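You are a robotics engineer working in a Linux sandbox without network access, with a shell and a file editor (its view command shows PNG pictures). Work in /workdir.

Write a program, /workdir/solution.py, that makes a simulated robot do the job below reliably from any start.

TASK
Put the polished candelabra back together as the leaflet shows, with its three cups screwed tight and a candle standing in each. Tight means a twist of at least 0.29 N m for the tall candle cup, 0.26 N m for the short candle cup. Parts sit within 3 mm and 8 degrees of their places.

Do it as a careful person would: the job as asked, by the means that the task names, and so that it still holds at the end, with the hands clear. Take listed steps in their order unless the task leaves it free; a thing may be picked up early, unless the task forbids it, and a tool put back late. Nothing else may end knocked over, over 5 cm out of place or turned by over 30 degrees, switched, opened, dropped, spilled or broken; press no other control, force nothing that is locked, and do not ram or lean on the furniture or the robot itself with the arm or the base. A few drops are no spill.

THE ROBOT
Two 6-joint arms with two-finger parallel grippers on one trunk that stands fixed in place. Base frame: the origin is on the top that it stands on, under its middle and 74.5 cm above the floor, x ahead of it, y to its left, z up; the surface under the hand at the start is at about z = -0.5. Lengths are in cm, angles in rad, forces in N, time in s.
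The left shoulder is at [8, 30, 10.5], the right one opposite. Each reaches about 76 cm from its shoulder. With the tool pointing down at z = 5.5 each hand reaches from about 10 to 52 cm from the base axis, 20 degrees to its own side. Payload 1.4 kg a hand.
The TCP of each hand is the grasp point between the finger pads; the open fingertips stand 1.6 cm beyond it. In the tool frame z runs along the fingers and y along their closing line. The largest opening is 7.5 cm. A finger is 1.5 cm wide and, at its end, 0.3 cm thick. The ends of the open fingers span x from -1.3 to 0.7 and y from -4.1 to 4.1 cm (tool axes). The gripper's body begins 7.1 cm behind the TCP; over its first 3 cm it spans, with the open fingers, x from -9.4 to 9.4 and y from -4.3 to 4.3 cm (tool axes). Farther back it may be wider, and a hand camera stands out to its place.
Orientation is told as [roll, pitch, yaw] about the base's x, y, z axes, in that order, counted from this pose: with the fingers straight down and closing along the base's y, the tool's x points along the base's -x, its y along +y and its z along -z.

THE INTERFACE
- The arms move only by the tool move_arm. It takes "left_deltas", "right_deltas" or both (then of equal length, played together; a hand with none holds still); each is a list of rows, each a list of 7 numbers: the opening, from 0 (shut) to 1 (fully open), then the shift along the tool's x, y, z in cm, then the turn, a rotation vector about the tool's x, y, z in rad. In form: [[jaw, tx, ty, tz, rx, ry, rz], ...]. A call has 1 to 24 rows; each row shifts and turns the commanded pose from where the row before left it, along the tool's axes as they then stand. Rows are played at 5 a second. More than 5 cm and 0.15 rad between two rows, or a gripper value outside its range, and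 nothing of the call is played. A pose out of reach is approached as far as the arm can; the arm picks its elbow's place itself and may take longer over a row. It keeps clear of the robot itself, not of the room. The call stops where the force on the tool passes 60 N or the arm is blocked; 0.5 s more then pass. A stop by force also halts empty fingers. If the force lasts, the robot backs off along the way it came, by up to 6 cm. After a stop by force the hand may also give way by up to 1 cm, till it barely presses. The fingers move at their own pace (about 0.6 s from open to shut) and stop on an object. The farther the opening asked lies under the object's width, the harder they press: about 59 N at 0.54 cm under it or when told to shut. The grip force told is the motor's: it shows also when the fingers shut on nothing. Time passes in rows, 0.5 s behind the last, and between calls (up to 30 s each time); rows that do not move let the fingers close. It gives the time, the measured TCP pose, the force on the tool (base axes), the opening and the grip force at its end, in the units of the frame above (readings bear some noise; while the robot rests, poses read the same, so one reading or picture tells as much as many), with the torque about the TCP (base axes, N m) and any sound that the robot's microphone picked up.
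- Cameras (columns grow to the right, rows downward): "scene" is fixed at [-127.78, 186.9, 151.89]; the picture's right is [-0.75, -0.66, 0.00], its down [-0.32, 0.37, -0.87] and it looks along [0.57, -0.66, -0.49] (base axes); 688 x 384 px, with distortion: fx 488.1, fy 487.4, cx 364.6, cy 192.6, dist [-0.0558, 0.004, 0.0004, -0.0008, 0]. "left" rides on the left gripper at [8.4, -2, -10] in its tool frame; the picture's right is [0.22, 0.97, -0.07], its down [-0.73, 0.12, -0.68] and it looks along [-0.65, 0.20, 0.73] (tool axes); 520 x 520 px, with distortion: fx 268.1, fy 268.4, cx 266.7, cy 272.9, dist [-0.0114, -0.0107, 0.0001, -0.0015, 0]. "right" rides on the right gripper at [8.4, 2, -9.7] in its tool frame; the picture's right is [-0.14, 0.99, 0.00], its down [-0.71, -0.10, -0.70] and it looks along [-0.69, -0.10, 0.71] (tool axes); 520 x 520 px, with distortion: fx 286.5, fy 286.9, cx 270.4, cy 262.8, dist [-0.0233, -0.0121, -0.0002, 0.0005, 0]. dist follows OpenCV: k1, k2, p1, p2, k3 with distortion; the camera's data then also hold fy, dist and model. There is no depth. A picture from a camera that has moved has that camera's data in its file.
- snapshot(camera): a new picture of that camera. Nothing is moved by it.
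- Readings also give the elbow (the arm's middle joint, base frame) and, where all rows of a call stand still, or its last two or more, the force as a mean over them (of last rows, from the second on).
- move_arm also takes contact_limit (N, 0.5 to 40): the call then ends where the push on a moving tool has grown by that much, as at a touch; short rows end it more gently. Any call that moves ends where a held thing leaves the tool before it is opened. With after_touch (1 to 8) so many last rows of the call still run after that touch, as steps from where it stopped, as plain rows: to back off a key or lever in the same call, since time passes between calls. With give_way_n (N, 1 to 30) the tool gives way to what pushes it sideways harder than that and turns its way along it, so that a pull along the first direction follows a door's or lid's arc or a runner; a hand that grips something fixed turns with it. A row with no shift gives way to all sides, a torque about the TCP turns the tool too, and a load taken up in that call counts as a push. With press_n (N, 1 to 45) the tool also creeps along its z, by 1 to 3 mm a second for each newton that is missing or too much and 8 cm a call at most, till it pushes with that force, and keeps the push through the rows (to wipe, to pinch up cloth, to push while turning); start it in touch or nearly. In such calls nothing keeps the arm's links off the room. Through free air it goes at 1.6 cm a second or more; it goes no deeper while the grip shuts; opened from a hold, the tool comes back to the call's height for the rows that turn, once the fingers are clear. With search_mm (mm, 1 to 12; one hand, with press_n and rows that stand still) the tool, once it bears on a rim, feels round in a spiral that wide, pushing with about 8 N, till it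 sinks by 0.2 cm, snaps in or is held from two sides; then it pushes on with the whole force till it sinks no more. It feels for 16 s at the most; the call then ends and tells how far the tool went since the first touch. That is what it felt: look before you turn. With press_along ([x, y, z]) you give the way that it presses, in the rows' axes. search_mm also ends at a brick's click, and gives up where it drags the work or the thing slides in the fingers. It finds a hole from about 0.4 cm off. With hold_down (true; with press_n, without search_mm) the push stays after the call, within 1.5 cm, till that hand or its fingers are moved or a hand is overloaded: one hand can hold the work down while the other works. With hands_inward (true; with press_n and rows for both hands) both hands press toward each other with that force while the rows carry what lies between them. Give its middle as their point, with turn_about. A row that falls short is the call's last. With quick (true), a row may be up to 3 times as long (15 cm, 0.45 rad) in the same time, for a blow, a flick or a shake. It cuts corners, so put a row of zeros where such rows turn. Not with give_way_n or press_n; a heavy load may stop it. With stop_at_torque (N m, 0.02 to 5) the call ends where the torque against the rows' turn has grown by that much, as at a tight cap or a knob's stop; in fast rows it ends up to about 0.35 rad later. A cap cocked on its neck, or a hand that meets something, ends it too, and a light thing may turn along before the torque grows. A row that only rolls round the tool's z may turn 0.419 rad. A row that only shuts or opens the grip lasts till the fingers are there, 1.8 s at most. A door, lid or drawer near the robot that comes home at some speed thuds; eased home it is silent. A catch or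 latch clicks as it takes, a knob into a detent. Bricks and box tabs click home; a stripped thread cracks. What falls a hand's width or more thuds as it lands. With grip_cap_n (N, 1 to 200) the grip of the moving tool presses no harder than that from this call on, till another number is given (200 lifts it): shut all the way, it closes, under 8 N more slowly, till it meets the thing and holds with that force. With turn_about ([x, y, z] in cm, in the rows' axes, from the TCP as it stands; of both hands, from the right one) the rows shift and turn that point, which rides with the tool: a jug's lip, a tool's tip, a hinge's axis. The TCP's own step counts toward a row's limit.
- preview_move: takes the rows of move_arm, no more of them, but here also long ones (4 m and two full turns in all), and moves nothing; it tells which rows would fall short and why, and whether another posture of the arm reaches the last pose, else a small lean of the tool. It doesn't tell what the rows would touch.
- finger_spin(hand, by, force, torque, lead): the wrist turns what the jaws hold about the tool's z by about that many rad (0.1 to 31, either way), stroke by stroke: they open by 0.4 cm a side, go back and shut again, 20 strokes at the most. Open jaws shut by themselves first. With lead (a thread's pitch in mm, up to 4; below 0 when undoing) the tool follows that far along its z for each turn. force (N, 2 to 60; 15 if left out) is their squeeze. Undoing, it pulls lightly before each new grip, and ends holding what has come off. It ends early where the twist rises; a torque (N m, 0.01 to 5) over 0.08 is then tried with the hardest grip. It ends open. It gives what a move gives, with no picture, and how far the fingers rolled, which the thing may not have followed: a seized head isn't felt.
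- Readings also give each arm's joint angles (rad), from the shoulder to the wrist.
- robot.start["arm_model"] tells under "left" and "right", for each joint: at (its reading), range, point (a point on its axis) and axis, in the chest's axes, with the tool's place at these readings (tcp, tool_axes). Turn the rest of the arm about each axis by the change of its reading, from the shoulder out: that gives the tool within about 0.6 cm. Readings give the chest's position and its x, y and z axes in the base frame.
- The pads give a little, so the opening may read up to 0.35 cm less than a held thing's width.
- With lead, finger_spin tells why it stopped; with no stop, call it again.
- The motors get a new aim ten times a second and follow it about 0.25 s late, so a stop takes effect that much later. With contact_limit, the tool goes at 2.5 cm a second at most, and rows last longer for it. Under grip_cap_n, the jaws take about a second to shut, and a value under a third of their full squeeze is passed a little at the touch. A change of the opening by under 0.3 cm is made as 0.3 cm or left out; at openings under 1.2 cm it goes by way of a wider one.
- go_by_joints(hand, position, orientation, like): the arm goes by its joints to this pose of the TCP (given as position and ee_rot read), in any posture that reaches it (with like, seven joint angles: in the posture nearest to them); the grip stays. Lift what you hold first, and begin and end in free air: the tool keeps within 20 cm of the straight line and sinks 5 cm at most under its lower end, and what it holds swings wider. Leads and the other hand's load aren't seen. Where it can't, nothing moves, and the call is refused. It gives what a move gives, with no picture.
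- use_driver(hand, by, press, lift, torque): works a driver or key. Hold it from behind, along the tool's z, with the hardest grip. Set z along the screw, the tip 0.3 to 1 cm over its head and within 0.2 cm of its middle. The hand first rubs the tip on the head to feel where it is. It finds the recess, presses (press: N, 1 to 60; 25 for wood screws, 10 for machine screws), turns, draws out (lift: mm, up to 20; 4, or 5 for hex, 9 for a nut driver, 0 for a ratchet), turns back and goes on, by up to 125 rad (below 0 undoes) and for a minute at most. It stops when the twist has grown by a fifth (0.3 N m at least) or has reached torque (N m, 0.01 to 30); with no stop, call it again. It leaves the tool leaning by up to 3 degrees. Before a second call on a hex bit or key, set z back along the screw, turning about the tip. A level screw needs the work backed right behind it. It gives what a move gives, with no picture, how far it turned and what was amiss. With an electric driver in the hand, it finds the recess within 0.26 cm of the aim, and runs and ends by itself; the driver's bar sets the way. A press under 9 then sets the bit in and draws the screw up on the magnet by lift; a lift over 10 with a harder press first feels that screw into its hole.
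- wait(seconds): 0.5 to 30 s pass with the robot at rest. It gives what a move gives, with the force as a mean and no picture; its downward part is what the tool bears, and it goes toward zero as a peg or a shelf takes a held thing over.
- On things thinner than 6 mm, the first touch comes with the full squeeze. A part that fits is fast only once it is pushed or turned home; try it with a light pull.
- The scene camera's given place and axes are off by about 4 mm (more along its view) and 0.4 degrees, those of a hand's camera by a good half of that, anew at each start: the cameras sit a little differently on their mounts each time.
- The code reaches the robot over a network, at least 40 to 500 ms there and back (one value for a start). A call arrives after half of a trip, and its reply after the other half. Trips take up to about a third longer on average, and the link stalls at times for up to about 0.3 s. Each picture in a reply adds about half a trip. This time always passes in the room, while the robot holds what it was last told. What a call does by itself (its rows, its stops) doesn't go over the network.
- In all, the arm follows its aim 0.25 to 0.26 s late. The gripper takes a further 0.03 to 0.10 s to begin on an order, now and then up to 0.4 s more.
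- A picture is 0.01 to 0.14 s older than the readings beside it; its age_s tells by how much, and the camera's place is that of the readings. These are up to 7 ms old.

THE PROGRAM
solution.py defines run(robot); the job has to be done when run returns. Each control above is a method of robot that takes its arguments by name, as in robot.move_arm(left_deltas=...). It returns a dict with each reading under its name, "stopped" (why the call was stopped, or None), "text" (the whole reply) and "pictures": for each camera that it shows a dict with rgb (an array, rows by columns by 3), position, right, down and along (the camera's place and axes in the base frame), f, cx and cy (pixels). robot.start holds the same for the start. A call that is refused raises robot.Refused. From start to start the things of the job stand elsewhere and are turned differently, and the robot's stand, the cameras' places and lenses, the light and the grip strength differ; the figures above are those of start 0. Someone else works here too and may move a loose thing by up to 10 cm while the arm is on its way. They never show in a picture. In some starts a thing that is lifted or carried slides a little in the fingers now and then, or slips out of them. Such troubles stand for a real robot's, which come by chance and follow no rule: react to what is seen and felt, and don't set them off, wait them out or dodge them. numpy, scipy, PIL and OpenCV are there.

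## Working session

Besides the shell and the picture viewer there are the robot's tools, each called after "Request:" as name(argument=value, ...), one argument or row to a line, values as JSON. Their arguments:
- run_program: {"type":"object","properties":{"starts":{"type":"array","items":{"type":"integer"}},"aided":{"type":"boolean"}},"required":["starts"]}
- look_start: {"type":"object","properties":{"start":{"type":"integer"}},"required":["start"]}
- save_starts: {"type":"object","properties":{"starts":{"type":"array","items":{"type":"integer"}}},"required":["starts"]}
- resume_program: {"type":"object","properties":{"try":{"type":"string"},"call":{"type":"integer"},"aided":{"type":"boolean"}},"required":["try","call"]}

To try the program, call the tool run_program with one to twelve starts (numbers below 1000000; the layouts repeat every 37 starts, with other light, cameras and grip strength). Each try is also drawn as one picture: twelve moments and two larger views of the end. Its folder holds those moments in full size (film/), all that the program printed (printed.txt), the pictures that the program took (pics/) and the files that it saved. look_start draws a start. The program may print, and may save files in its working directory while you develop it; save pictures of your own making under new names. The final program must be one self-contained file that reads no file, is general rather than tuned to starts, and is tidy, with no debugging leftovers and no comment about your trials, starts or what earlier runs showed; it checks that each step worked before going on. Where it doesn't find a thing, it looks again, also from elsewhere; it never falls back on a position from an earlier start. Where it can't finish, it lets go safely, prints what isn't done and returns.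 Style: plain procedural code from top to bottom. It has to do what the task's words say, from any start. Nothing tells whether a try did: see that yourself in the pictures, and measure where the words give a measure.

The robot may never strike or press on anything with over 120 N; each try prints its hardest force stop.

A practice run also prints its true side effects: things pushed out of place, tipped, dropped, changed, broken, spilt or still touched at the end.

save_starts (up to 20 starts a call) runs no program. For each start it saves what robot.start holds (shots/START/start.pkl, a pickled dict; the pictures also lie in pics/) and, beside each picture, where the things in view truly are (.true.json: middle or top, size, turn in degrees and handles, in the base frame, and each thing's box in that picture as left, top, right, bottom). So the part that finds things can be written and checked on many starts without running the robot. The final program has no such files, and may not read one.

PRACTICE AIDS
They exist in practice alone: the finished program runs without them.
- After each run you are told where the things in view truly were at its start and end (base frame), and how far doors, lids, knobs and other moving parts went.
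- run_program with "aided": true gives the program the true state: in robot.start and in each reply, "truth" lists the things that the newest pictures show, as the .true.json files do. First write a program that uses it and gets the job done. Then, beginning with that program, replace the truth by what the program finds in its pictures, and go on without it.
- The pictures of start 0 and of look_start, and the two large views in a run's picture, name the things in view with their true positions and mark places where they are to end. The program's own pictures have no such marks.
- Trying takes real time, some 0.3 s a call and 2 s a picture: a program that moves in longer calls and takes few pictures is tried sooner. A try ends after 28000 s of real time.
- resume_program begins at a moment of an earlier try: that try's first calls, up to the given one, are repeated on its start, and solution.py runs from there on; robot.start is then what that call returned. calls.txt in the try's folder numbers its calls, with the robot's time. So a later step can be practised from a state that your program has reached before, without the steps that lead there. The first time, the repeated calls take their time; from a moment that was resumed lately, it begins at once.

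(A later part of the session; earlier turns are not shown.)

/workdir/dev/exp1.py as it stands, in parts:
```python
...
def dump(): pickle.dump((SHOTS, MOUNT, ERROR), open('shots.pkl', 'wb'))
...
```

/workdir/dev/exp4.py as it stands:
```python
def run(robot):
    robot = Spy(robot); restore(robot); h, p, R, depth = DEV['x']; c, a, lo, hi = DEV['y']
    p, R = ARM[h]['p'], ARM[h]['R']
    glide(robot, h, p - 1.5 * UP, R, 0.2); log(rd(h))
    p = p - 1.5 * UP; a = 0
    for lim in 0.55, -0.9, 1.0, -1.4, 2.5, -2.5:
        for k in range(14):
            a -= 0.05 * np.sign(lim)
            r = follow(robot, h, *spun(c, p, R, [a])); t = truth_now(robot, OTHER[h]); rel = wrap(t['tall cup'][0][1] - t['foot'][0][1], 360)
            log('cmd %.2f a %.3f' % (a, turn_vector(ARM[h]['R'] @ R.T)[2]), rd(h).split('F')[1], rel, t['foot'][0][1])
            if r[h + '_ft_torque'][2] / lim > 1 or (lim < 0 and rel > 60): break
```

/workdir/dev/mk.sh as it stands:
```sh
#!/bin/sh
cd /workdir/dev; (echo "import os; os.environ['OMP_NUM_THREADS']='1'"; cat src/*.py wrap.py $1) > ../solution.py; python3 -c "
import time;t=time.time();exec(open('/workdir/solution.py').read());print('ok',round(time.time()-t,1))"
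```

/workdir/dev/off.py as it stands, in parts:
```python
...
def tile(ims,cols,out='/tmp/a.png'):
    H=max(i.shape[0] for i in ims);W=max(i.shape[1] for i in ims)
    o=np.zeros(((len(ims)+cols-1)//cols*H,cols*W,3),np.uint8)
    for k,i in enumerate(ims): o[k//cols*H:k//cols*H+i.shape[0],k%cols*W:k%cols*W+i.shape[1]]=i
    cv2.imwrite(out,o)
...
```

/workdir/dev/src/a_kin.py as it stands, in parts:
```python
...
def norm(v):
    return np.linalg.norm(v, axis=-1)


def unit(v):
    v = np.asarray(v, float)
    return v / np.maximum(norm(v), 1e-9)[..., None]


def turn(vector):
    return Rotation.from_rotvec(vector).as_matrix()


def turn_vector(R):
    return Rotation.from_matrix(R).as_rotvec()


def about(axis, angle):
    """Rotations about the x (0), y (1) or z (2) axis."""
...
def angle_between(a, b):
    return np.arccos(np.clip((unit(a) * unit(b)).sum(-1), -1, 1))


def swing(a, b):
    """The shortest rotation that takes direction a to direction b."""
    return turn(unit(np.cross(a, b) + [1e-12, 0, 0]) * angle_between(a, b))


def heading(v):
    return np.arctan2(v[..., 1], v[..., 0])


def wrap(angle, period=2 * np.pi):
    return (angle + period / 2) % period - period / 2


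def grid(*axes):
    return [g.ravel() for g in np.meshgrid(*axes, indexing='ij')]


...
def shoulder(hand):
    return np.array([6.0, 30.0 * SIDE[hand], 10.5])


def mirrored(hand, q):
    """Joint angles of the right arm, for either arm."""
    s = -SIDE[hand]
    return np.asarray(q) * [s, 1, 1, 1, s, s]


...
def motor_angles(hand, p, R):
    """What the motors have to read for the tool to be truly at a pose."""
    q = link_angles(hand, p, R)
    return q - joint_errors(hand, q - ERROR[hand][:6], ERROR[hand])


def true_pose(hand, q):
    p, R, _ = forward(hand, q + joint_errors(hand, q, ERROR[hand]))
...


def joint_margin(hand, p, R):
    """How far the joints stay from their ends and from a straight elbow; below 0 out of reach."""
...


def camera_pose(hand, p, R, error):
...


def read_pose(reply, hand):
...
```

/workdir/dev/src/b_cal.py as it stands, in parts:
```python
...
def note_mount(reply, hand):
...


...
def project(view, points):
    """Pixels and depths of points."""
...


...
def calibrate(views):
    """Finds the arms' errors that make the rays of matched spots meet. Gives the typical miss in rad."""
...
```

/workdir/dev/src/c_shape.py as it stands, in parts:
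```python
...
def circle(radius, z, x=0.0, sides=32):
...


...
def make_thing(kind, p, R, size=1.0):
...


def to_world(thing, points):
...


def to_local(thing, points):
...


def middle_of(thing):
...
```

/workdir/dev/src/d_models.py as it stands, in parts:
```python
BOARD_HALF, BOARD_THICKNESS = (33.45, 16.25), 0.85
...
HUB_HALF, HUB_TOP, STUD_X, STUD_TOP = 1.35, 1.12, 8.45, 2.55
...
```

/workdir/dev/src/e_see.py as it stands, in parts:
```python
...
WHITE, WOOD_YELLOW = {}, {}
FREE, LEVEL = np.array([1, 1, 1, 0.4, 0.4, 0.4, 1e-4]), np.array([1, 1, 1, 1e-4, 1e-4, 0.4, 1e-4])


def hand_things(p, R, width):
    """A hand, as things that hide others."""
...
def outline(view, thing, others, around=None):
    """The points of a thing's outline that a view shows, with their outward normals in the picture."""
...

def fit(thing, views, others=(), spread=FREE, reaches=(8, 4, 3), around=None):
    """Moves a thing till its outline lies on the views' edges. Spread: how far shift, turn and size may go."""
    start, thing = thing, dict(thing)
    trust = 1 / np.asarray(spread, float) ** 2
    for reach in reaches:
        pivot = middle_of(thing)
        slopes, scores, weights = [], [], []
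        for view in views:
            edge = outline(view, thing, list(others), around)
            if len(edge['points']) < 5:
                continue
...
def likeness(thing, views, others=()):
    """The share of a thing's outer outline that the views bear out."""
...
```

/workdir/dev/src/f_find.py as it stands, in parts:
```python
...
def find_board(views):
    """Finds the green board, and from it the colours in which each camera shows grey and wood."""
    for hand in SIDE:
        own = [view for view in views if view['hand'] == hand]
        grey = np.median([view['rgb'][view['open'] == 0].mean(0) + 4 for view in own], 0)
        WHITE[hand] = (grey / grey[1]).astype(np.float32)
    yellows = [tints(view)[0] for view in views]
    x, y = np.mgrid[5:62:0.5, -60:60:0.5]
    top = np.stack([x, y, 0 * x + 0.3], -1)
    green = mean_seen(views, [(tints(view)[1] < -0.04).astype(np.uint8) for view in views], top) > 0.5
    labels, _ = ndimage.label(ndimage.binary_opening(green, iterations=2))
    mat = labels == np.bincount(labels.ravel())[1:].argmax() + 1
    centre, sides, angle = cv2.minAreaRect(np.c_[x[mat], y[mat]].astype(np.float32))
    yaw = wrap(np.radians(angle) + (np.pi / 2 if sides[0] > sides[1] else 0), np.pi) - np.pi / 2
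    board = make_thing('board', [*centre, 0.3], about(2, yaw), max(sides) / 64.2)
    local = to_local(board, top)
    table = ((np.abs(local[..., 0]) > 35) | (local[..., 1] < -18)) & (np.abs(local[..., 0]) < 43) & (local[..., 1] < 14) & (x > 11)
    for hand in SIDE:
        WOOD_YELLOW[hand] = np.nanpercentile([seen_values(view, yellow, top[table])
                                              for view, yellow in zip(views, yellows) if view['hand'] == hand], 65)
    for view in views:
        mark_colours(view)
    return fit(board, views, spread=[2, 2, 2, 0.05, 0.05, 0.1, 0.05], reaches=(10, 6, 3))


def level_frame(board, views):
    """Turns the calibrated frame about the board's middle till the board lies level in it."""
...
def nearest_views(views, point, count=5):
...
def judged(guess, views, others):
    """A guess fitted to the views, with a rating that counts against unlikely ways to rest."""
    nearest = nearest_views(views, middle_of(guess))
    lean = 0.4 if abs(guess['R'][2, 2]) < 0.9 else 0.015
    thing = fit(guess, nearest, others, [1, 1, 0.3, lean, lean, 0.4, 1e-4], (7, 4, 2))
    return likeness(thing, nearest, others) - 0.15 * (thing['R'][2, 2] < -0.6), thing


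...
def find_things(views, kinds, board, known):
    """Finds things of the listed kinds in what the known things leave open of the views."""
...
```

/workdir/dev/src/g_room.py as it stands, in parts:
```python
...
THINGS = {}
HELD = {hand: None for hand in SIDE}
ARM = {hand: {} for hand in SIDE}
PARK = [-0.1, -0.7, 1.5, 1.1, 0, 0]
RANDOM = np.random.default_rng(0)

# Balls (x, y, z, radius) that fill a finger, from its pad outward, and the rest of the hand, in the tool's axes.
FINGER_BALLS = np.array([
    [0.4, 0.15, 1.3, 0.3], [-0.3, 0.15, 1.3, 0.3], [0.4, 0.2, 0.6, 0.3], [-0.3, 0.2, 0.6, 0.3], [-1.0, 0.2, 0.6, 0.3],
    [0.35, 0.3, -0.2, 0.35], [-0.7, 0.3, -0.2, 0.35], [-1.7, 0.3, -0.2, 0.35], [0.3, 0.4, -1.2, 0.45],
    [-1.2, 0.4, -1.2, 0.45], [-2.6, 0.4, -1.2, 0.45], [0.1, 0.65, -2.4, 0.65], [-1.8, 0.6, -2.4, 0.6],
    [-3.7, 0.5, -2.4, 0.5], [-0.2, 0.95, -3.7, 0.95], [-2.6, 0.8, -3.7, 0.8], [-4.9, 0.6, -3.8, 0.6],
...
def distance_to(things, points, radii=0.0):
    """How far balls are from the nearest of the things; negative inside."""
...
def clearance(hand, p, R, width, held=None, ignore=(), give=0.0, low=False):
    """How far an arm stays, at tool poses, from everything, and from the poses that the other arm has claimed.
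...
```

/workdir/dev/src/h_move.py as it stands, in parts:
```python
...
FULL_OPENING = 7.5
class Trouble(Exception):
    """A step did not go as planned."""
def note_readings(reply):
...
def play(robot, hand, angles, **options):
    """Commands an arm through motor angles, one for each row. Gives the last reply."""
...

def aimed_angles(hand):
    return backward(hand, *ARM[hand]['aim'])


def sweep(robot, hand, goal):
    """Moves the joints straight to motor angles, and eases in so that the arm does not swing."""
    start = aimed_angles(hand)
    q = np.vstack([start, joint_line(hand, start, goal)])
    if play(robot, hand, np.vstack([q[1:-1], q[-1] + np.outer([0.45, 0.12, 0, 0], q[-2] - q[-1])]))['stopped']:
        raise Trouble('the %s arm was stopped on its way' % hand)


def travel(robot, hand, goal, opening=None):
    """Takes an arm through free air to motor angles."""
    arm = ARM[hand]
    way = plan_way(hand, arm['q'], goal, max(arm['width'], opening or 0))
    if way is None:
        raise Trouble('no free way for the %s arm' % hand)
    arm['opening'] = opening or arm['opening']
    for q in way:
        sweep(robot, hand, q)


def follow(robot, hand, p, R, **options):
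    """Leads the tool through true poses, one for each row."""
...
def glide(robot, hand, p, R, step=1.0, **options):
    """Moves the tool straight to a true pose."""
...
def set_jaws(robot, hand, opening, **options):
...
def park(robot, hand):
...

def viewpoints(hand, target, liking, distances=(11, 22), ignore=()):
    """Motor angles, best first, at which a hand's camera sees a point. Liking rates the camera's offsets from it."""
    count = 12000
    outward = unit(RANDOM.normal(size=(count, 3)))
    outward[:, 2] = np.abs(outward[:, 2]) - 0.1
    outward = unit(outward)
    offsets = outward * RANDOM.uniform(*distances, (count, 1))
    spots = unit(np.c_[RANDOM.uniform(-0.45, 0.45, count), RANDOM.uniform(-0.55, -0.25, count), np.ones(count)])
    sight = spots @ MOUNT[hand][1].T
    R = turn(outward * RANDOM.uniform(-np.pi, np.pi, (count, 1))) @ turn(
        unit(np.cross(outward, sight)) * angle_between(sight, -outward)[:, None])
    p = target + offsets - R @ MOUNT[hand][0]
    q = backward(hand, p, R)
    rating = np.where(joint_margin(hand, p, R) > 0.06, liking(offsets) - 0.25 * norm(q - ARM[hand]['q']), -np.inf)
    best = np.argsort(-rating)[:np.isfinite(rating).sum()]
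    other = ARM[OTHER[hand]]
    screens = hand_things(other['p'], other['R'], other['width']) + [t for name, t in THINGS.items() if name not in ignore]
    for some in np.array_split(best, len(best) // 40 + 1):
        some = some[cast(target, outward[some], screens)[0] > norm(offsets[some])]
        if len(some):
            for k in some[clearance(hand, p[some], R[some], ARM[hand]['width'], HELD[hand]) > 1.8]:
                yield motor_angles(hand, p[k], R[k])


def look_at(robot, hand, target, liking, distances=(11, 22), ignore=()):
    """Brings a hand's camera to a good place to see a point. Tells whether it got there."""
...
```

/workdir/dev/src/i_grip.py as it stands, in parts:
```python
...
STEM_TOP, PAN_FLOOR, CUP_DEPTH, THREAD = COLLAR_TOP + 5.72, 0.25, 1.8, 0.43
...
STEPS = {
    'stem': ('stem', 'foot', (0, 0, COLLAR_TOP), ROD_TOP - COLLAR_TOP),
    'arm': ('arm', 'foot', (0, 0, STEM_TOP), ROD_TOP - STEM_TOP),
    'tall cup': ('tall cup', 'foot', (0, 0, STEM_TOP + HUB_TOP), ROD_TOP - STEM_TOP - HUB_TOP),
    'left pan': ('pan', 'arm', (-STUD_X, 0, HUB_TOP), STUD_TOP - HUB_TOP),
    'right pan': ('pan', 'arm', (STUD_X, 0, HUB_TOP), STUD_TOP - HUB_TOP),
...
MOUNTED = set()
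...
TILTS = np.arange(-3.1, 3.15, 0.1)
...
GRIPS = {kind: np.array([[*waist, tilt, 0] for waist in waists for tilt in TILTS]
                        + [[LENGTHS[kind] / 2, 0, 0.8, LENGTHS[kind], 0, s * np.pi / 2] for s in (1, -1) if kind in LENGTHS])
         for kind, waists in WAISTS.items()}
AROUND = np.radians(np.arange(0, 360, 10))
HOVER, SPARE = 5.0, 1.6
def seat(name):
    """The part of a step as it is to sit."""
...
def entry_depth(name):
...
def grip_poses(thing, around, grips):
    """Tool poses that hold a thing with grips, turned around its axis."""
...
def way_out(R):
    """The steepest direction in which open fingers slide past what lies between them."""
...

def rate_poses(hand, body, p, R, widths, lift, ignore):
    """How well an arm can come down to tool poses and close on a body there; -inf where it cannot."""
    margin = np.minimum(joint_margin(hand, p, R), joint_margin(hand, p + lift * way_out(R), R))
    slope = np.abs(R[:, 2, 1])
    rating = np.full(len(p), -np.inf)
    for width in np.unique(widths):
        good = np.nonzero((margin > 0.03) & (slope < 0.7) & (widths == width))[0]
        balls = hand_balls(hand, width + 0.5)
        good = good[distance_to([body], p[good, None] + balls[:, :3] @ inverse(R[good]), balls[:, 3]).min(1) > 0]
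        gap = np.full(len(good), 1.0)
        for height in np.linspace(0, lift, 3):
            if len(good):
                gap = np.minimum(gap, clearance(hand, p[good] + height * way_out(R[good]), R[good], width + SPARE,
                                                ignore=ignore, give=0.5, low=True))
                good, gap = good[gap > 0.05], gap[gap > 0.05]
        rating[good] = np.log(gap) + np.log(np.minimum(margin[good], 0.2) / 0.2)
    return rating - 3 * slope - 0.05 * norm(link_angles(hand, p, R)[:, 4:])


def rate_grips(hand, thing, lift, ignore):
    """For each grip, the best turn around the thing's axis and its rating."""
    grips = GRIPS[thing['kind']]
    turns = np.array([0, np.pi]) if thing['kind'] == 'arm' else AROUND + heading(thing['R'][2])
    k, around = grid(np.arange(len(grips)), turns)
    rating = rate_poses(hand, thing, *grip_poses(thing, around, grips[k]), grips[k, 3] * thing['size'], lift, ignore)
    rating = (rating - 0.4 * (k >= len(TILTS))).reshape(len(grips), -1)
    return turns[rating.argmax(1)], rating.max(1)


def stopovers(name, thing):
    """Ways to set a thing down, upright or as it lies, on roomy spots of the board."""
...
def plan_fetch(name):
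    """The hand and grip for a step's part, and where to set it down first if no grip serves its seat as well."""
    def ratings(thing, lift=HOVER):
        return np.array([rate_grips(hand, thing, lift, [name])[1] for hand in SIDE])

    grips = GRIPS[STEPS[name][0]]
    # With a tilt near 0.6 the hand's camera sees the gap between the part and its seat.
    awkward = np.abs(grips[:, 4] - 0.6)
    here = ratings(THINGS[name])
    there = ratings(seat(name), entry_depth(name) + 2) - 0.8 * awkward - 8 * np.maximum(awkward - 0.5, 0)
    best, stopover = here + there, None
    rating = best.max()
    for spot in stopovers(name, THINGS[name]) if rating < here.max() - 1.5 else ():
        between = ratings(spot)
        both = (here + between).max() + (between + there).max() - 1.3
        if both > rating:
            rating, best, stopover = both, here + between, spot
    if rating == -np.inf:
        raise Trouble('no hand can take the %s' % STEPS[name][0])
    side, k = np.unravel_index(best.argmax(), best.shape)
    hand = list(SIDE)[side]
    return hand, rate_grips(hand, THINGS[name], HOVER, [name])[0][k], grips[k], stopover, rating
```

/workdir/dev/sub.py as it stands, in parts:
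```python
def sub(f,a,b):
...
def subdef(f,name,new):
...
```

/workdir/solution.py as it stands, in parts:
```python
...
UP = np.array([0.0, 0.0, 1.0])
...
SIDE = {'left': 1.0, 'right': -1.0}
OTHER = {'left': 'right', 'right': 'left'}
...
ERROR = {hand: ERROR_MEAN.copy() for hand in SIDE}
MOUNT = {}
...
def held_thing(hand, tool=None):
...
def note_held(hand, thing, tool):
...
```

```bash
cd /workdir/dev; cat > /tmp/e.py <<'E'
exec(open('/workdir/dev/sub.py').read())
sub('i_grip.py',"def rate_poses(hand, body, p, R, widths, lift, ignore):","def rate_poses(hand, p, R, widths, lift, bodies=(), ignore=()):")
sub('i_grip.py',"close on a body there","close on the bodies there")
sub('i_grip.py',"distance_to([body], p","distance_to(bodies, p")
subdef('i_grip.py','rate_grips','''
def turns_around(thing):
    return np.array([0, np.pi]) if thing['kind'] == 'arm' else AROUND + heading(thing['R'][2])


def rate_grips(hand, thing, lift, name):
    """Ratings of all grips (rows) and turns (columns) for a thing that stands in for the named one."""
    grips = GRIPS[thing['kind']]
    k, around = grid(np.arange(len(grips)), turns_around(thing))
    body = THINGS['arm'] if thing['kind'] == 'arm end' else thing
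    rating = rate_poses(hand, *grip_poses(thing, around, grips[k]), grips[k, 3] * thing['size'], lift, [body], [name])
    return (rating - 0.4 * (k >= len(TILTS))).reshape(len(grips), -1)
''')
sub('i_grip.py',"rate_grips(hand, thing, lift, [name])[1] for","rate_grips(hand, thing, lift, name).max(1) for")
sub('i_grip.py',"""    return hand, rate_grips(hand, THINGS[name], HOVER, [name])[0][k], grips[k], stopover, rating
""","""    log('plan', name, hand, grips[k], '%.1f' % rating, stopover and (stopover['p'], stopover['R'][:, 2]))  #dev
    return hand, turns_around(THINGS[name])[rate_grips(hand, THINGS[name], HOVER, name)[k].argmax()], grips[k], stopover
""")
s=open('src/e_see.py').read()
s+='''def find_again(thing, views, others, spread):
    """Fits a thing that may have slid or turned a little. Gives it with its likeness."""
    best = fit(thing, views, others, spread, (10, 6, 3, 2))
    rating = likeness(best, views, others)
    for _ in range(16 if rating < 0.7 else 0):
        change = RANDOM.normal(size=7) * spread
        pivot, R = middle_of(thing), turn(change[3:6])
        guess = dict(thing, p=pivot + change[:3] + R @ (thing['p'] - pivot), R=R @ thing['R'])
        other = fit(guess, views, others, spread, (12, 8, 5, 3, 2), prior=thing)
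        if likeness(other, views, others) > rating + 0.06:
            best, rating = other, likeness(other, views, others)
    return best, rating


'''
open('src/e_see.py','w').write(s)
sub('e_see.py',"reaches=(8, 4, 3), around=None):","reaches=(8, 4, 3), around=None, prior=None):")
sub('e_see.py',"start, thing = thing, dict(thing)","start, thing = prior or thing, dict(thing)")
sub('e_see.py',"FREE, LEVEL = np.array([1, 1, 1, 0.4, 0.4, 0.4, 1e-4]), np.array([1, 1, 1, 1e-4, 1e-4, 0.4, 1e-4])\n","""RANDOM = np.random.default_rng(0)


def leeway(sideways, upward, lean=1e-4, yaw=1e-4, size=1e-4):
    \"\"\"How far a fit may move a thing.\"\"\"
    return np.array([sideways, sideways, upward, lean, lean, yaw, size])
""")
sub('e_see.py',"def fit(thing, views, others=(), spread=FREE,","def fit(thing, views, others, spread,")
sub('e_see.py'," Spread: how far shift, turn and size may go.","")
sub('g_room.py',"RANDOM = np.random.default_rng(0)\n","")
sub('f_find.py',"spread=[2, 2, 2, 0.05, 0.05, 0.1, 0.05], reaches=(10, 6, 3))","[], leeway(2, 2, 0.05, 0.1, 0.05), (10, 6, 3))")
sub('f_find.py',"[1, 1, 0.3, lean, lean, 0.4, 1e-4]","leeway(1, 0.3, lean, 0.4)")
E
python3 /tmp/e.py
cat > src/j_fetch.py <<'E'
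# ---------------------------------------------------------------- picking up and setting down

def all_but(*names):
    return [thing for name, thing in THINGS.items() if name not in names + ('room',)]


def is_upright(thing):
    return thing['R'][2, 2] > 0.97


def close_on(robot, hand, thing, width):
    set_jaws(robot, hand, 0.0, grip_cap_n=25 if thing['kind'] == 'candle' else 200)
    if abs(ARM[hand]['width'] - width) > 0.6:
        set_jaws(robot, hand, 0.0)
    if abs(ARM[hand]['width'] - width) > 0.6:
        log('bad width', rd(hand))  #dev
        raise Trouble('the fingers did not close on the %s' % thing['kind'])


def let_go(robot, hand):
    """Takes the strain off what a hand holds, and opens the fingers."""
    arm = ARM[hand]
    glide(robot, hand, arm['p'], arm['R'])
    HELD[hand] = None
    set_jaws(robot, hand, min(arm['width'] + SPARE, FULL_OPENING))
    arm['sag'] = np.zeros(6)


def back_off(robot, hand, distance=HOVER):
    """Draws a hand up and away, as far as it can go."""
    arm = ARM[hand]
    p = arm['p'] + np.linspace(0, distance, 11)[:, None] * way_out(arm['R'])
    R = np.tile(arm['R'], (11, 1, 1))
    gaps = clearance(hand, p, R, arm['width'])
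    free = np.cumprod((joint_margin(hand, p, R) > 0) & (gaps > min(gaps[0], 0) - 0.3)).sum()
    if free > 1:
        sure(glide(robot, hand, p[free - 1], arm['R']))


def pick_up(robot, hand, name, around, grip):
    thing, arm = THINGS[name], ARM[hand]
    width = grip[3] * thing['size']
    p, R = grip_poses(thing, around, grip)
    travel(robot, hand, motor_angles(hand, p + HOVER * way_out(R), R), min(width + SPARE, FULL_OPENING))
    spread = leeway(0.5, 0.05, 0.01 if is_upright(thing) else 0.05, 0.15)
    for _ in range(2):
        seen, rating = find_again(thing, [take_view(robot, hand)], all_but(name), spread)
        log('pick look', name, DEV['nv'] - 1, '%.2f' % rating, diff(seen, thing))  #dev
        if rating < 0.45:
            raise Trouble('the %s is no longer where it was' % thing['kind'])
        if thing['kind'] != 'arm':
            seen['R'] = swing(thing['R'][:, 2], seen['R'][:, 2]) @ thing['R']
        height = (arm['p'] - p) @ way_out(R)
        THINGS[name] = thing = seen
        p, R = grip_poses(thing, around, grip)
        if height > 1:
            sure(glide(robot, hand, p + height * way_out(R), R))
        reach(robot, hand, p, R, tolerance=0.08)
    log('at grip', arm['p'] - p, rd(hand))  #dev
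    close_on(robot, hand, thing, width)
    log('shut', arm['p'] - p, rd(hand))  #dev
    note_held(hand, THINGS.pop(name), (p, R))
    sure(glide(robot, hand, p + HOVER * way_out(R), R))
    arm['sag'] = np.zeros(6)
    check_held(hand, [take_view(robot, hand)])


def check_held(hand, views):
    """Sees how the fingers hold their thing now. The first view is the hand's own."""
    was = held_thing(hand, views[0]['tool'])
    thing, rating = find_again(was, views, all_but(), leeway(0.4, 0.4, 0.15, 0.15))
    log('held', views[0]['n'], '%.2f' % rating, diff(thing, was))  #dev
    if rating < 0.35 or ARM[hand]['width'] < 1:
        raise Trouble('the %s is not in the fingers as it should be' % thing['kind'])
    note_held(hand, thing, views[0]['tool'])


def carry_over(robot, hand, goal, lift, room_to_turn=0):
    """Carries what a hand holds to above its goal, if wanted with room for some steps of clockwise turning."""
    R = goal['R'] @ about(2, turns_around(goal)) @ HELD[hand]['R'].T
    p = goal['p'] - R @ HELD[hand]['p']
    rating = rate_poses(hand, p, R, ARM[hand]['width'], lift)
    k = (rating + 0.2 * sum(np.maximum(np.roll(rating, step + 1), -5) for step in range(room_to_turn))).argmax()
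    if rating[k] == -np.inf:
        raise Trouble('the %s cannot be put down as it is held' % goal['kind'])
    travel(robot, hand, motor_angles(hand, p[k] + lift * UP, R[k]))


def pose_for(hand, goal):
    """The tool pose, near the present one, that puts the held thing at its goal."""
    now = held_thing(hand)['R']
    R = swing(now[:, 2], goal['R'][:, 2])
    if goal['kind'] == 'arm':
        R = about(2, wrap(heading(goal['R'][:, 0]) - heading(now[:, 0]), np.pi)) @ R
    R = R @ ARM[hand]['R']
    return goal['p'] - R @ HELD[hand]['p'], R


def lower(robot, hand, p, R):
    """Lowers the tool towards a pose, and a little past it, till what it holds bears on something."""
    arm = ARM[hand]
    start = height = arm['p'][2] - p[2]
    while height > -0.5:
        height -= 0.7 if 1 < height < start - 2.6 else 0.2
        stopped = follow(robot, hand, [p + height * UP], [R])['stopped']
        miss = arm['p'] - p - height * UP
        log('  down %.2f' % height, miss, rd(hand).split('F')[1])  #dev
        if stopped or miss[2] > 0.22:
            return
        if miss[2] < 0.1:
            trim(hand, p + height * UP, R, 0.5)


def set_down(robot, hand, goal):
    """Puts what a hand holds on the board. Gives the thing as it lies there."""
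    carry_over(robot, hand, goal, HOVER)
    for height in 2.0, 0.6:
        check_held(hand, [take_view(robot, hand)])
        p, R = pose_for(hand, goal)
        reach(robot, hand, p + height * UP, R, tolerance=0.1)
    lower(robot, hand, p, R)
    let_go(robot, hand)
    back_off(robot, hand)
    thing, rating = find_again(goal, [take_view(robot, hand)], all_but(), leeway(0.8, 0.05, 0.01 if is_upright(goal) else 0.08, 0.3))
    log('set down', DEV['nv'] - 1, '%.2f' % rating, diff(thing, goal))  #dev
    if rating < 0.45:
        raise Trouble('the %s did not stay where it was put' % goal['kind'])
    return thing


def fetch(robot, name):
    """Gets a step's part into a hand, with a grip that suits its seat. Gives the hand."""
    for _ in range(3):
        for hand in SIDE:
            park(robot, hand)
        hand, around, grip, stopover = plan_fetch(name)
        pick_up(robot, hand, name, around, grip)
        if stopover is None:
            return hand
        THINGS[name] = set_down(robot, hand, stopover)
    raise Trouble('the %s cannot be gripped to suit its seat' % STEPS[name][0])


E
cat > src/k_mount.py <<'E'
# ---------------------------------------------------------------- putting parts on

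# Where to try, around the place that the pictures give, when a part does not go on.
PECKS = np.vstack([np.zeros((2, 3)), circle(0.07, 0, sides=5), circle(0.15, 0, sides=8)])


def move_with_load(name, thing):
    """Notes a new pose for a part of the candelabra and for all that it carries."""
    old = THINGS[name]
    for other in MOUNTED:
        if STEPS[other][1] == name:
            load = THINGS[other]
            move_with_load(other, dict(load, p=to_world(thing, to_local(old, load['p'])), R=thing['R'] @ old['R'].T @ load['R']))
    THINGS[name] = thing


def check_candelabra(views, held=()):
    """Sees where the foot stands now, and how the arm is turned on it."""
    for name, spread in ('foot', leeway(0.15, 0.03, yaw=0.05)), ('arm', leeway(0.05, 0.05, 0.003, 0.05)):
        if name == 'foot' or name in MOUNTED:
            thing = fit(THINGS[name], views, all_but(name) + list(held), spread, (10, 6, 3))
            log('  ', name, diff(thing, THINGS[name]), '%.2f' % likeness(thing, views, all_but(name) + list(held)), 'yaw %.1f' % np.degrees(heading(thing['R'][:, 0]) - heading(THINGS['board']['R'][:, 0])))  #dev
            move_with_load(name, thing)


def watch(robot, hand, name):
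    """Brings the other hand's camera to where it sees a step's seat across the view of the working hand."""
    p, R = pose_for(hand, seat(name))
    entry = seat(name)['p'] + entry_depth(name) * UP
    own = unit((camera_pose(hand, p, R, ERROR[hand])[0] - entry) * [1, 1, 0])

    def liking(offsets):
        return -3 * np.abs(unit(offsets) @ own) - 3 * np.abs(unit(offsets)[:, 2] - 0.25) - 0.15 * norm(offsets)

    ARM[hand]['claims'] = [(p + height * UP, R) for height in (0, HOVER)]
    there = look_at(robot, OTHER[hand], entry + 0.3 * UP, liking, (10, 26), [STEPS[name][1]])
    ARM[hand]['claims'] = []
    if not there:
        raise Trouble('the seat of the %s cannot be seen' % STEPS[name][0])
    o = camera_pose(OTHER[hand], ARM[OTHER[hand]]['p'], ARM[OTHER[hand]]['R'], ERROR[OTHER[hand]])[0] - entry; log('watch d %.1f along %.2f up %.2f' % (norm(o), unit(o) @ own, unit(o)[2]))  #dev


def measure(robot, hand, name):
    """Sees with both cameras how the held part stands to its seat. Gives the tool pose that would seat it."""
    kind, carrier, place, depth = STEPS[name]
    views = [take_view(robot, hand), take_view(robot, OTHER[hand])]
    held = held_thing(hand, views[0]['tool'])
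    check_candelabra(views, [held])
    # A pan is hollow, so it hides no more of its stud than a lower, solid one would.
    others = [dict(t, p=t['p'] - 0.45 * UP) if t['kind'] == 'pan' else t for t in all_but(carrier)] + [held]
    entry = to_world(THINGS[carrier], place + (depth - 0.8) * UP)
    near = fit(THINGS[carrier], views, others, leeway(0.15, 0.15), (6, 3, 2), entry)
    for view in views:
        shift = near['p'] - fit(near, [view], others, leeway(0.03, 0.08), (4, 2), entry)['p']
        view['p'] = view['p'] + shift
        log('   near', near['p'] - THINGS[carrier]['p'], 'view shift', shift)  #dev
    check_held(hand, views)
    shot(name, views, [near, held_thing(hand, views[0]['tool'])], entry + UP)  #dev
    return pose_for(hand, dict(near, kind=kind, p=to_world(near, place)))


def line_up(robot, hand, name, p, R):
    """Holds the part just over its entry. Gives the tool pose that would seat it."""
    above = (entry_depth(name) + 0.6) * UP
    for _ in range(4):
        reach(robot, hand, p + above, R)
        p, R = measure(robot, hand, name)
        miss = p + R @ HELD[hand]['p'] + above - held_thing(hand)['p']
        log('line up', miss, '%.1f' % np.degrees(norm(turn_vector(R @ ARM[hand]['R'].T))))  #dev
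        if norm(miss[:2]) < 0.08 and norm(turn_vector(R @ ARM[hand]['R'].T)) < 0.03:
            break
    reach(robot, hand, p + above, R)
    return p, R


def put_on(robot, hand, name):
    """Lowers the held part onto its seat, or a cup onto the start of its thread."""
    kind, arm = STEPS[name][0], ARM[hand]
    carry_over(robot, hand, seat(name), entry_depth(name) + 2, 6 if 'cup' in kind else 0)
    watch(robot, hand, name)
    p, R = measure(robot, hand, name)
    for peck in PECKS:
        p, R = line_up(robot, hand, name, p, R)
        lower(robot, hand, p + peck, R)
        p, R = measure(robot, hand, name)
        height = arm['p'][2] + (arm['R'] - R)[2] @ HELD[hand]['p'] - p[2]
        log('LOWERED', name, 'height %.2f' % height, 'peck', peck)  #dev
        if height < 0.4 + (THREAD if 'cup' in kind else 0):
            return
        glide(robot, hand, arm['p'] + max(entry_depth(name) + 0.6 - height, 0.5) * UP, arm['R'], 0.4)
    raise Trouble('the %s does not go on' % kind)


def leave_mounted(robot, hand, name):
    let_go(robot, hand)
    THINGS[name] = seat(name)
    MOUNTED.add(name)
    back_off(robot, hand)


def check_seated(robot, name):
    """Looks whether a part sits where it should."""
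    views = [take_view(robot, hand) for hand in SIDE]
    check_candelabra(views)
    goal = seat(name)
    thing, rating = find_again(goal, views, all_but(name), leeway(0.15, 0.3, 0.05, 0.1 if name == 'arm' else 1e-4))
    log('SEATED', name, '%.2f' % rating, diff(thing, goal), truth(robot, name)); shot(name + ' end', views, [thing], middle_of(thing))  #dev
    if rating < 0.35 or norm(thing['p'] - goal['p']) > 0.4 or angle_between(thing['R'][:, 2], UP) > 0.14:
        raise Trouble('the %s does not sit right' % goal['kind'])


# ---------------------------------------------------------------- screwing

# Well over the twists that the task asks for, since the reading is only reckoned from the motors.
TIGHT = 0.48


def far_end(name, helper):
    """What the helping hand holds while a cup is screwed on, and the name of the part that it belongs to."""
    if name != 'tall cup':
        return THINGS[helper + ' pan'], helper + ' pan'
    return dict(THINGS['arm'], kind='arm end', p=to_world(THINGS['arm'], [-SIDE[helper] * STUD_X, 0, 0])), 'arm'


def plan_screwing(name):
    """The working hand, its grip, its first turn around the cup and its stroke; then the helper's turn and grip."""
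    plans = []
    for hand in SIDE if name == 'tall cup' else name.split()[:1]:
        helper = OTHER[hand]
        handle, part = far_end(name, helper)
        holds, turns = GRIPS[handle['kind']], turns_around(handle)
        # The wrist gives way least along the fingers, so they should point the way that the arm's end pushes.
        rating = rate_grips(helper, handle, HOVER, part) + np.abs(np.outer(np.sin(holds[:, 4]), np.sin(turns)))
        for hold in np.argsort(-rating.ravel())[:40:8]:
            i, j = np.unravel_index(hold, rating.shape)
            if rating[i, j] > -np.inf:
                ARM[helper]['claims'] = [grip_poses(handle, turns[j], holds[i])]
                free = rate_grips(hand, THINGS[name], 3, name)[:len(TILTS)] > -2.2
                ARM[helper]['claims'] = []
                steps = np.cumprod([np.roll(free, step, 1) for step in range(20)], 0).sum(0) - 1
                k, first = np.unravel_index((steps - np.abs(TILTS[:, None] - 0.3)).argmax(), steps.shape)
                if steps[k, first] >= 3:
                    plans.append((steps[k, first] + 2 * rating[i, j], hand, GRIPS[THINGS[name]['kind']][k],
                                  turns_around(THINGS[name])[first], AROUND[steps[k, first]], turns[j], holds[i]))
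    if not plans:
        raise Trouble('there is no room to turn the %s' % name)
    return max(plans, key=lambda plan: plan[0])[1:]


def spun(centre, p, R, angles):
    """A pose turned clockwise about an upright axis."""
    Z = about(2, -np.asarray(angles, float))
    return centre + Z @ (p - centre), Z @ R


def twist(robot, hand, centre, span, idle):
    """One clockwise stroke with a light push. Gives the last twist that was felt, beyond the idle reading."""
    p, R = ARM[hand]['p'] - 0.2 * UP, ARM[hand]['R']
    reply = follow(robot, hand, *spun(centre, p, R, np.linspace(0, span, int(span / 0.13) + 2)), stop_at_torque=0.2)
    felt = reply[hand + '_ft_torque'][2] - idle
    log('  stroke %.2f of %.2f' % (-turn_vector(ARM[hand]['R'] @ R.T)[2], span), rd(hand).split('lag')[1], '| helper', rd(OTHER[hand]).split('lag')[1].split(' w ')[0])  #dev
    if reply['stopped']:
        angle, felt = wrap(heading(R[:, 1]) - heading(ARM[hand]['R'][:, 1]) - span / 2) + span / 2, 0.2
        while felt < TIGHT and angle < span + 0.1:
            angle += 0.02 + 0.25 * (TIGHT - max(felt, 0))
            felt = follow(robot, hand, *spun(centre, p, R, [angle]))[hand + '_ft_torque'][2] - idle
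            log('  tighten %.2f %.2f felt %.2f' % (angle, -turn_vector(ARM[hand]['R'] @ R.T)[2], felt), rd(hand).split('lag')[1].split(' w ')[0], '| helper', rd(OTHER[hand]).split('lag')[1].split(' w ')[0])  #dev
    return felt


def start_thread(robot, hand, name):
    """Turns a cup onto its thread with the grip that brought it, while it is still held straight."""
    park(robot, OTHER[hand])
    arm, centre = ARM[hand], held_thing(hand)['p']
    angles = np.arange(0.1, 1.6, 0.1)
    free = np.cumprod(rate_poses(hand, *spun(centre, arm['p'], arm['R'], angles), arm['width'], 3) > -3).sum()
    if free:
        twist(robot, hand, centre, angles[free - 1], 0)


def screw_tight(robot, name):
    """Screws a cup down stroke by stroke, while the other hand keeps the candelabra from turning along."""
    for hand in SIDE:
        park(robot, hand)
    hand, grip, first, span, hold_turn, hold = plan_screwing(name)
    log('screw plan', hand, grip[4], first, span, hold_turn, hold[4])  #dev
    helper = OTHER[hand]
    size = THINGS[name]['size']
    p, R = grip_poses(far_end(name, helper)[0], hold_turn, hold)
    travel(robot, helper, motor_angles(helper, p + HOVER * UP, R), hold[3] * size + SPARE)
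    for _ in range(2):
        check_candelabra([take_view(robot, helper)])
        reach(robot, helper, *grip_poses(far_end(name, helper)[0], hold_turn, hold), tolerance=0.08)
    close_on(robot, helper, far_end(name, helper)[0], hold[3] * size)
    log('helper', rd(helper), truth(robot, name))  #dev
    p, R = grip_poses(THINGS[name], first, grip)
    travel(robot, hand, motor_angles(hand, p + 3 * UP, R), grip[3] * size + SPARE)
    cup, readings = dict(THINGS[name], p=THINGS[name]['p'] + THREAD * UP), [0.03]
    for stroke in range(int(50 / span)):
        if stroke % 4 == 0:
            was = cup  #dev
            cup = fit(cup, [take_view(robot, side) for side in SIDE], all_but(name), leeway(0.15, 0.15), (8, 4, 2))
            log('cup', diff(cup, was), truth(robot, name))  #dev
        p, R = grip_poses(cup, first, grip)
        reach(robot, hand, p, R, tolerance=0.12)
        close_on(robot, hand, cup, grip[3] * size)
        idle = np.clip(np.median(readings), 0, 0.15)
        readings.append(idle + twist(robot, hand, cup['p'], span, idle))
        if readings[-1] - idle >= TIGHT: DEV['x'] = hand, cup; save('tight ' + name)  #dev
        let_go(robot, hand)
        if readings[-1] - idle >= TIGHT:
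            let_go(robot, helper)
            back_off(robot, hand, 3)
            back_off(robot, helper, 3)
            return
        sure(follow(robot, hand, *spun(cup['p'], p, R, np.linspace(span, 0, int(span / 0.14) + 2)[1:])))
    raise Trouble('the %s does not get tight' % name)


E
cat > src/l_run.py <<'E'
# ---------------------------------------------------------------- the job

# Motor angles of the right arm, for either arm, from which its camera sees the table from many sides.
SURVEY = [[-0.12, -0.56, 1.98, 1.3, 0.4, 1.48], [0.52, 0.56, 1.17, 1.35, -1.0, 1.71], [-0.21, -0.23, 2.09, 1.12, -1.1, 1.68],
          [0.55, -0.37, 2.35, 0.2, -0.82, 1.4], [0.58, 0.29, 1.53, 1.38, -1.13, 0.0], [1.12, 0.02, 1.47, 1.25, -0.1, -0.99],
          [1.41, -0.24, 2.15, 1.13, 0.95, -1.57], [-0.16, -0.33, 1.87, 1.42, 0.12, -1.78]]
RACK_HOLES = [(19.05, 9.45, 0), (24.3, 9.45, 0), (29.55, 9.45, 0)]


def begin(robot):
    note_readings(robot.start)
    for hand, arm in ARM.items():
        arm.update(aim=read_pose(robot.start, hand), opening=FULL_OPENING, sag=np.zeros(6), claims=[])
        note_mount(robot.start, hand)


def survey(robot):
    """Calibrates the arms from views all over the table, and finds the board and the robot's own stand."""
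    views = []
    for hand in SIDE:
        sweep(robot, hand, np.array([ARM[hand]['q'][0], 0.2, 1.25, 1.3, 0, 0]))
        sweep(robot, hand, mirrored(hand, PARK))
    for hand in SIDE:
        for q in SURVEY:
            sweep(robot, hand, mirrored(hand, q))
            views.append(take_view(robot, hand))
        sweep(robot, hand, mirrored(hand, PARK))
    if calibrate(views) > 0.003:
        raise Trouble('the pictures do not fit together')
    board = find_board(views)
    level_frame(board, views)
    for hand, arm in ARM.items():
        arm['p'], arm['R'] = true_pose(hand, arm['q'])
    for view in views:
        view['hands'] = hand_things(*view['tool'], view['width'])
    table = board['p'][2] - BOARD_THICKNESS
    THINGS.update(board=board, room=dict(board, kind='room'), foot=dict(board, kind='foot'),
                  mast=make_thing('mast', [0, 0, table], np.eye(3)))
    for hand in SIDE:
        column = make_thing('column', [*shoulder(hand)[:2], table], np.eye(3))
        plate = fit(dict(column, kind='plate'), views, [column], leeway(0.5, 0.1, yaw=0.01), (8, 5, 3))
        THINGS.update({hand + ' plate': plate, hand + ' column': dict(plate, kind='column')})
    log('board', board['p'], board['size'], [THINGS[h + ' plate']['p'] for h in SIDE])  #dev
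    return views


def look_around(robot):
    """New views all over the table."""
    views = []
    for hand in SIDE:
        for q in mirrored(hand, SURVEY + RANDOM.normal(0, 0.04, (len(SURVEY), 6))):
            if clearance(hand, *true_pose(hand, q[None]), FULL_OPENING)[0] > 2.5:
                travel(robot, hand, q, FULL_OPENING)
                views.append(take_view(robot, hand))
        park(robot, hand)
    return views


def take_stock(views):
    """Finds the candelabra and all parts that are not on it yet."""
    board = THINGS['board']
    wanted = [name for name in STEPS if name not in MOUNTED]
    for name in wanted:
        THINGS.pop(name, None)
    check_candelabra(nearest_views(views, middle_of(THINGS['foot']), 6))
    kinds, found = [STEPS[name][0] for name in wanted], []
    for hole in RACK_HOLES:
        rating, candle = judged(dict(board, kind='candle', p=to_world(board, hole)), views, all_but())
        log('candle %.2f' % rating, to_local(board, candle['p']), candle['R'][:, 2])  #dev
        if rating > 0.55 and 'candle' in kinds:
            found.append(candle)
            kinds.remove('candle')
    found += find_things(views, kinds, board, all_but() + found)
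    found.sort(key=lambda thing: -thing['p'][1])
    for name in wanted:
        kinds = [thing['kind'] for thing in found]
        if STEPS[name][0] in kinds:
            THINGS[name] = found.pop(kinds.index(STEPS[name][0]))
            log('found', name, middle_of(THINGS[name]), THINGS[name]['R'][:, 2])  #dev


def make_safe(robot):
    """Sets down what is held, opens the hands and takes them clear."""
    for hand, arm in ARM.items():
        arm['claims'] = []
        if arm['opening'] == 0 and (HELD[hand] is None or arm['width'] < 0.5):
            let_go(robot, hand)
        back_off(robot, hand)
    for hand in sorted(SIDE, key=lambda hand: HELD[hand] is not None):
        if HELD[hand]:
            for spot in stopovers(None, held_thing(hand)):
                try:
                    set_down(robot, hand, spot)
                except Trouble as trouble:
                    log('TROUBLE in make_safe', trouble)  #dev
                if HELD[hand] is None:
                    break
        park(robot, hand)


def mount(robot, name):
    if name not in THINGS:
        raise Trouble('no %s was found' % STEPS[name][0])
    if name not in MOUNTED:
        hand = fetch(robot, name)
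        put_on(robot, hand, name)
        if 'cup' in name:
            start_thread(robot, hand, name)
        leave_mounted(robot, hand, name)
    if 'cup' in name:
        save('before screwing ' + name)  #dev
        screw_tight(robot, name)
    check_seated(robot, name)
E
cat > /tmp/e.py <<'E'
exec(open('/workdir/dev/sub.py').read())
sub('h_move.py','''def aimed_angles(''','''def sure(reply):
    if reply['stopped']:
        raise Trouble('a move was stopped: %s' % reply['stopped'])


def aimed_angles(''')
sub('h_move.py',"""    if play(robot, hand, np.vstack([q[1:-1], q[-1] + np.outer([0.45, 0.12, 0, 0], q[-2] - q[-1])]))['stopped']:
        raise Trouble('the %s arm was stopped on its way' % hand)
""","""    sure(play(robot, hand, np.vstack([q[1:-1], q[-1] + np.outer([0.45, 0.12, 0, 0], q[-2] - q[-1])])))
""")
subdef('h_move.py','reach','''
def trim(hand, p, R, gain):
    """Learns by how much the soft joints fall short of a pose that they were sent to."""
    arm = ARM[hand]
    arm['sag'] = np.clip(arm['sag'] + gain * (motor_angles(hand, p, R) - arm['q']), -0.05, 0.05)


def reach(robot, hand, p, R, tolerance=0.04):
    """Glides to a pose in free air, and goes on till the readings are there."""
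    for _ in range(5):
        sure(glide(robot, hand, p, R))
        if norm(ARM[hand]['p'] - p) < tolerance:
            break
        trim(hand, p, R, 0.8)
''')
sub('h_move.py',"    arm['opening'] = opening or arm['opening']\n","    arm.update(opening=opening or arm['opening'], sag=np.zeros(6))\n")
sub('h_move.py',"def viewpoints(hand, target, liking, distances=(11, 22), ignore=()):","def viewpoints(hand, target, liking, distances, ignore):")
E
python3 /tmp/e.py
cat > wrap.py <<'E'

# ================= dev wrapper
import pickle, os, time, traceback, glob
np.set_printoptions(precision=2, suppress=True, linewidth=200)
cv2.setNumThreads(1)
DEV = {'calls': 0, 'clock': 0, 'nv': 0, 'tag': '', 'done': []}
def log(*a): print('[%d %.0fs c%.0f]' % (DEV['calls'], DEV['clock'], time.process_time()), *a, file=open('log.txt', 'a'), flush=True)
class Spy:
    def __init__(s, robot): s.r = robot; s.start = robot.start; s.Refused = robot.Refused
    def __getattr__(s, name):
        def call(**kw):
            r = getattr(s.r, name)(**kw); DEV['calls'] += 1; DEV['clock'] = r.get('clock', DEV['clock'])
            if r.get('truth'): DEV['truths'] = (DEV.get('truths', []) + [r['truth']])[-2:]
            if name != 'snapshot':
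                DEV['r'] = r
                pickle.dump((DEV['calls'], name, kw, {h: ARM[h].get('aim') for h in SIDE}, {k: v for k, v in r.items() if k not in ('pictures', 'truth')}), open('moves.pkl', 'ab'))
                if r.get('stopped') or said(r): log('SAID', r['stopped'], said(r)[:300])
            return r
        return call
def said(r): return ' '.join(l for l in r['text'].split('\n') if not l.startswith(('left_', 'right_', 'chest', 'clock')) and 'joints allow' not in l).strip()
_take_view = take_view
def take_view(robot, hand):
    v = _take_view(robot, hand); v['n'] = DEV['nv']; DEV['nv'] += 1
    d = {k: v[k] for k in ('hand', 'K', 'width', 'q', 'hands', 'n')}
    d.update(rgb=cv2.imencode('.png', v['rgb'])[1], tag=DEV['tag'], call=DEV['calls'], things=dict(THINGS), held=dict(HELD), truth=DEV.get('truths', [None])[-1], mounted=set(MOUNTED),
             arm={h: dict(ARM[h]) for h in SIDE})
    os.makedirs('v', exist_ok=True); pickle.dump(d, open('v/%03d.pkl' % v['n'], 'wb'))
    return v
def overlay(v,things,centre,half,sz=300,others=()):
    c,z=project(v,np.array(centre,float)); r=half*v['K'][0,0]/z*norm(centre-v['p'])/z; k=sz/(2*r)
    up=project(v,centre+UP*.5)[0]-c; a=np.arctan2(up[0],-up[1]) if norm(up)>.15*r/half*.5 else np.pi
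    A=k*np.array([[np.cos(a),np.sin(a)],[-np.sin(a),np.cos(a)]]); M=np.c_[A,sz/2-A@c]
    im=cv2.warpAffine(v['rgb'][:,:,::-1].copy(),M,(sz,sz),flags=cv2.INTER_CUBIC)
    for i,t in enumerate(things):
        e=outline(v,t,[o for o in things if o is not t]+list(others))
        for p in e['pixels']@A.T+M[:,2]: cv2.circle(im,(int(p[0]*16),int(p[1]*16)),14,[(255,0,255),(255,255,0),(0,0,255),(255,0,0)][i%4],-1,cv2.LINE_AA,4)
    return im
def shot(tag, views, things, centre):
    os.makedirs('o', exist_ok=True); others = [THINGS[n] for n in MOUNTED if all(THINGS[n]['kind'] != t['kind'] for t in things)]
    im = np.hstack([overlay(v, things, centre, 3.2, 260, others) for v in views]); cv2.putText(im, '%d %s' % (views[0]['n'], tag), (3, 13), 0, .45, (255, 255, 255), 1)
    cv2.imwrite('o/%03d %s.png' % (views[0]['n'], tag), im)
def diff(a, b): return '%s %s' % (a['p'] - b['p'], np.degrees(turn_vector(a['R'] @ b['R'].T)).round(1))
KIND = {'turned stem': 'stem', 'scrolled arm': 'arm', 'tall candle cup': 'tall cup', 'short candle cup': 'short cup', 'drip pan': 'pan', 'short striped candle': 'candle', 'candelabra foot': 'foot'}
def truth(robot, name):
    T = [t for x in DEV.get('truths', []) for t in x if t['name'] in KIND]; o = []
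    for n in dict.fromkeys([name, 'arm', 'foot']):
        c = [t for t in T[::-1] if n in THINGS and KIND[t['name']] == THINGS[n]['kind'] and norm(t['centre'] - middle_of(THINGS[n])) < 4]
        if c: o.append('%s %s y%s t%s' % (n, c[0]['centre'], c[0]['yaw'], c[0]['tilt']))
    return ' TRUE ' + ' '.join(o) if o else ''
STATE = ['THINGS', 'HELD', 'ARM', 'MOUNT', 'ERROR', 'WHITE', 'WOOD_YELLOW', 'DEV', 'MOUNTED']
def save(tag):
    log('SAVE', tag); pickle.dump({k: globals()[k] for k in STATE}, open('state_%d.pkl' % DEV['calls'], 'wb')); pickle.dump((MOUNT, ERROR, WHITE, WOOD_YELLOW), open('cal.pkl', 'wb'))
def restore(robot):
    for f in sorted(glob.glob('/workdir/runs/*/state_*.pkl'), reverse=True):
        s = pickle.load(open(f, 'rb')); r = s['DEV']['r']
        if abs(r['clock'] - robot.start.get('clock', -99)) < 8 and all(norm(np.array(r[h + '_position']) - robot.start[h + '_position']) < 0.05 for h in SIDE):
            for k in STATE: globals()[k].update(s[k])
            pickle.dump((MOUNT, ERROR, WHITE, WOOD_YELLOW), open('cal.pkl', 'wb')); note_readings(robot.start); log('restored', f, robot.start['clock']); return True
    raise RuntimeError('no state for %s' % robot.start['text'])
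def rd(h, r=None):
    r = r or DEV['r']; a = ARM[h]
    return 'lag %s F %s T %s w %.2f g %.0f' % (read_pose(r, h)[0] - a['aim'][0], np.array(r[h + '_ft_force']), np.array(r[h + '_ft_torque']), a['width'], r[h + '_grasp_force'])
E
cat > main.py <<'E'
def run(robot):
    robot = Spy(robot)
    try:
        if robot.start.get('clock', 1) > 0: restore(robot)
        else:
            begin(robot); DEV['tag'] = 'survey'; take_stock(survey(robot)); save('survey')
        for name in STEPS:
            if name in DEV['done']: continue
            DEV['tag'] = name
            for attempt in range(3):
                try:
                    if attempt: make_safe(robot); take_stock(look_around(robot))
                    mount(robot, name); break
                except Trouble as e:
                    log('TROUBLE', name, e)
                    if 'sit right' in str(e): break
            else: break
            DEV['done'].append(name)
            for h in SIDE: park(robot, h)
            save('done ' + name)
        make_safe(robot)
    except Exception: log('CRASH', traceback.format_exc())
    log('END', DEV['done'])
E
./mk.sh main.py; df -h /workdir | tail -1; du -sh ../runs
```

```text
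ok 0.7
/dev/vda        252G  2.9G   79G   4% /
809M	../runs
```

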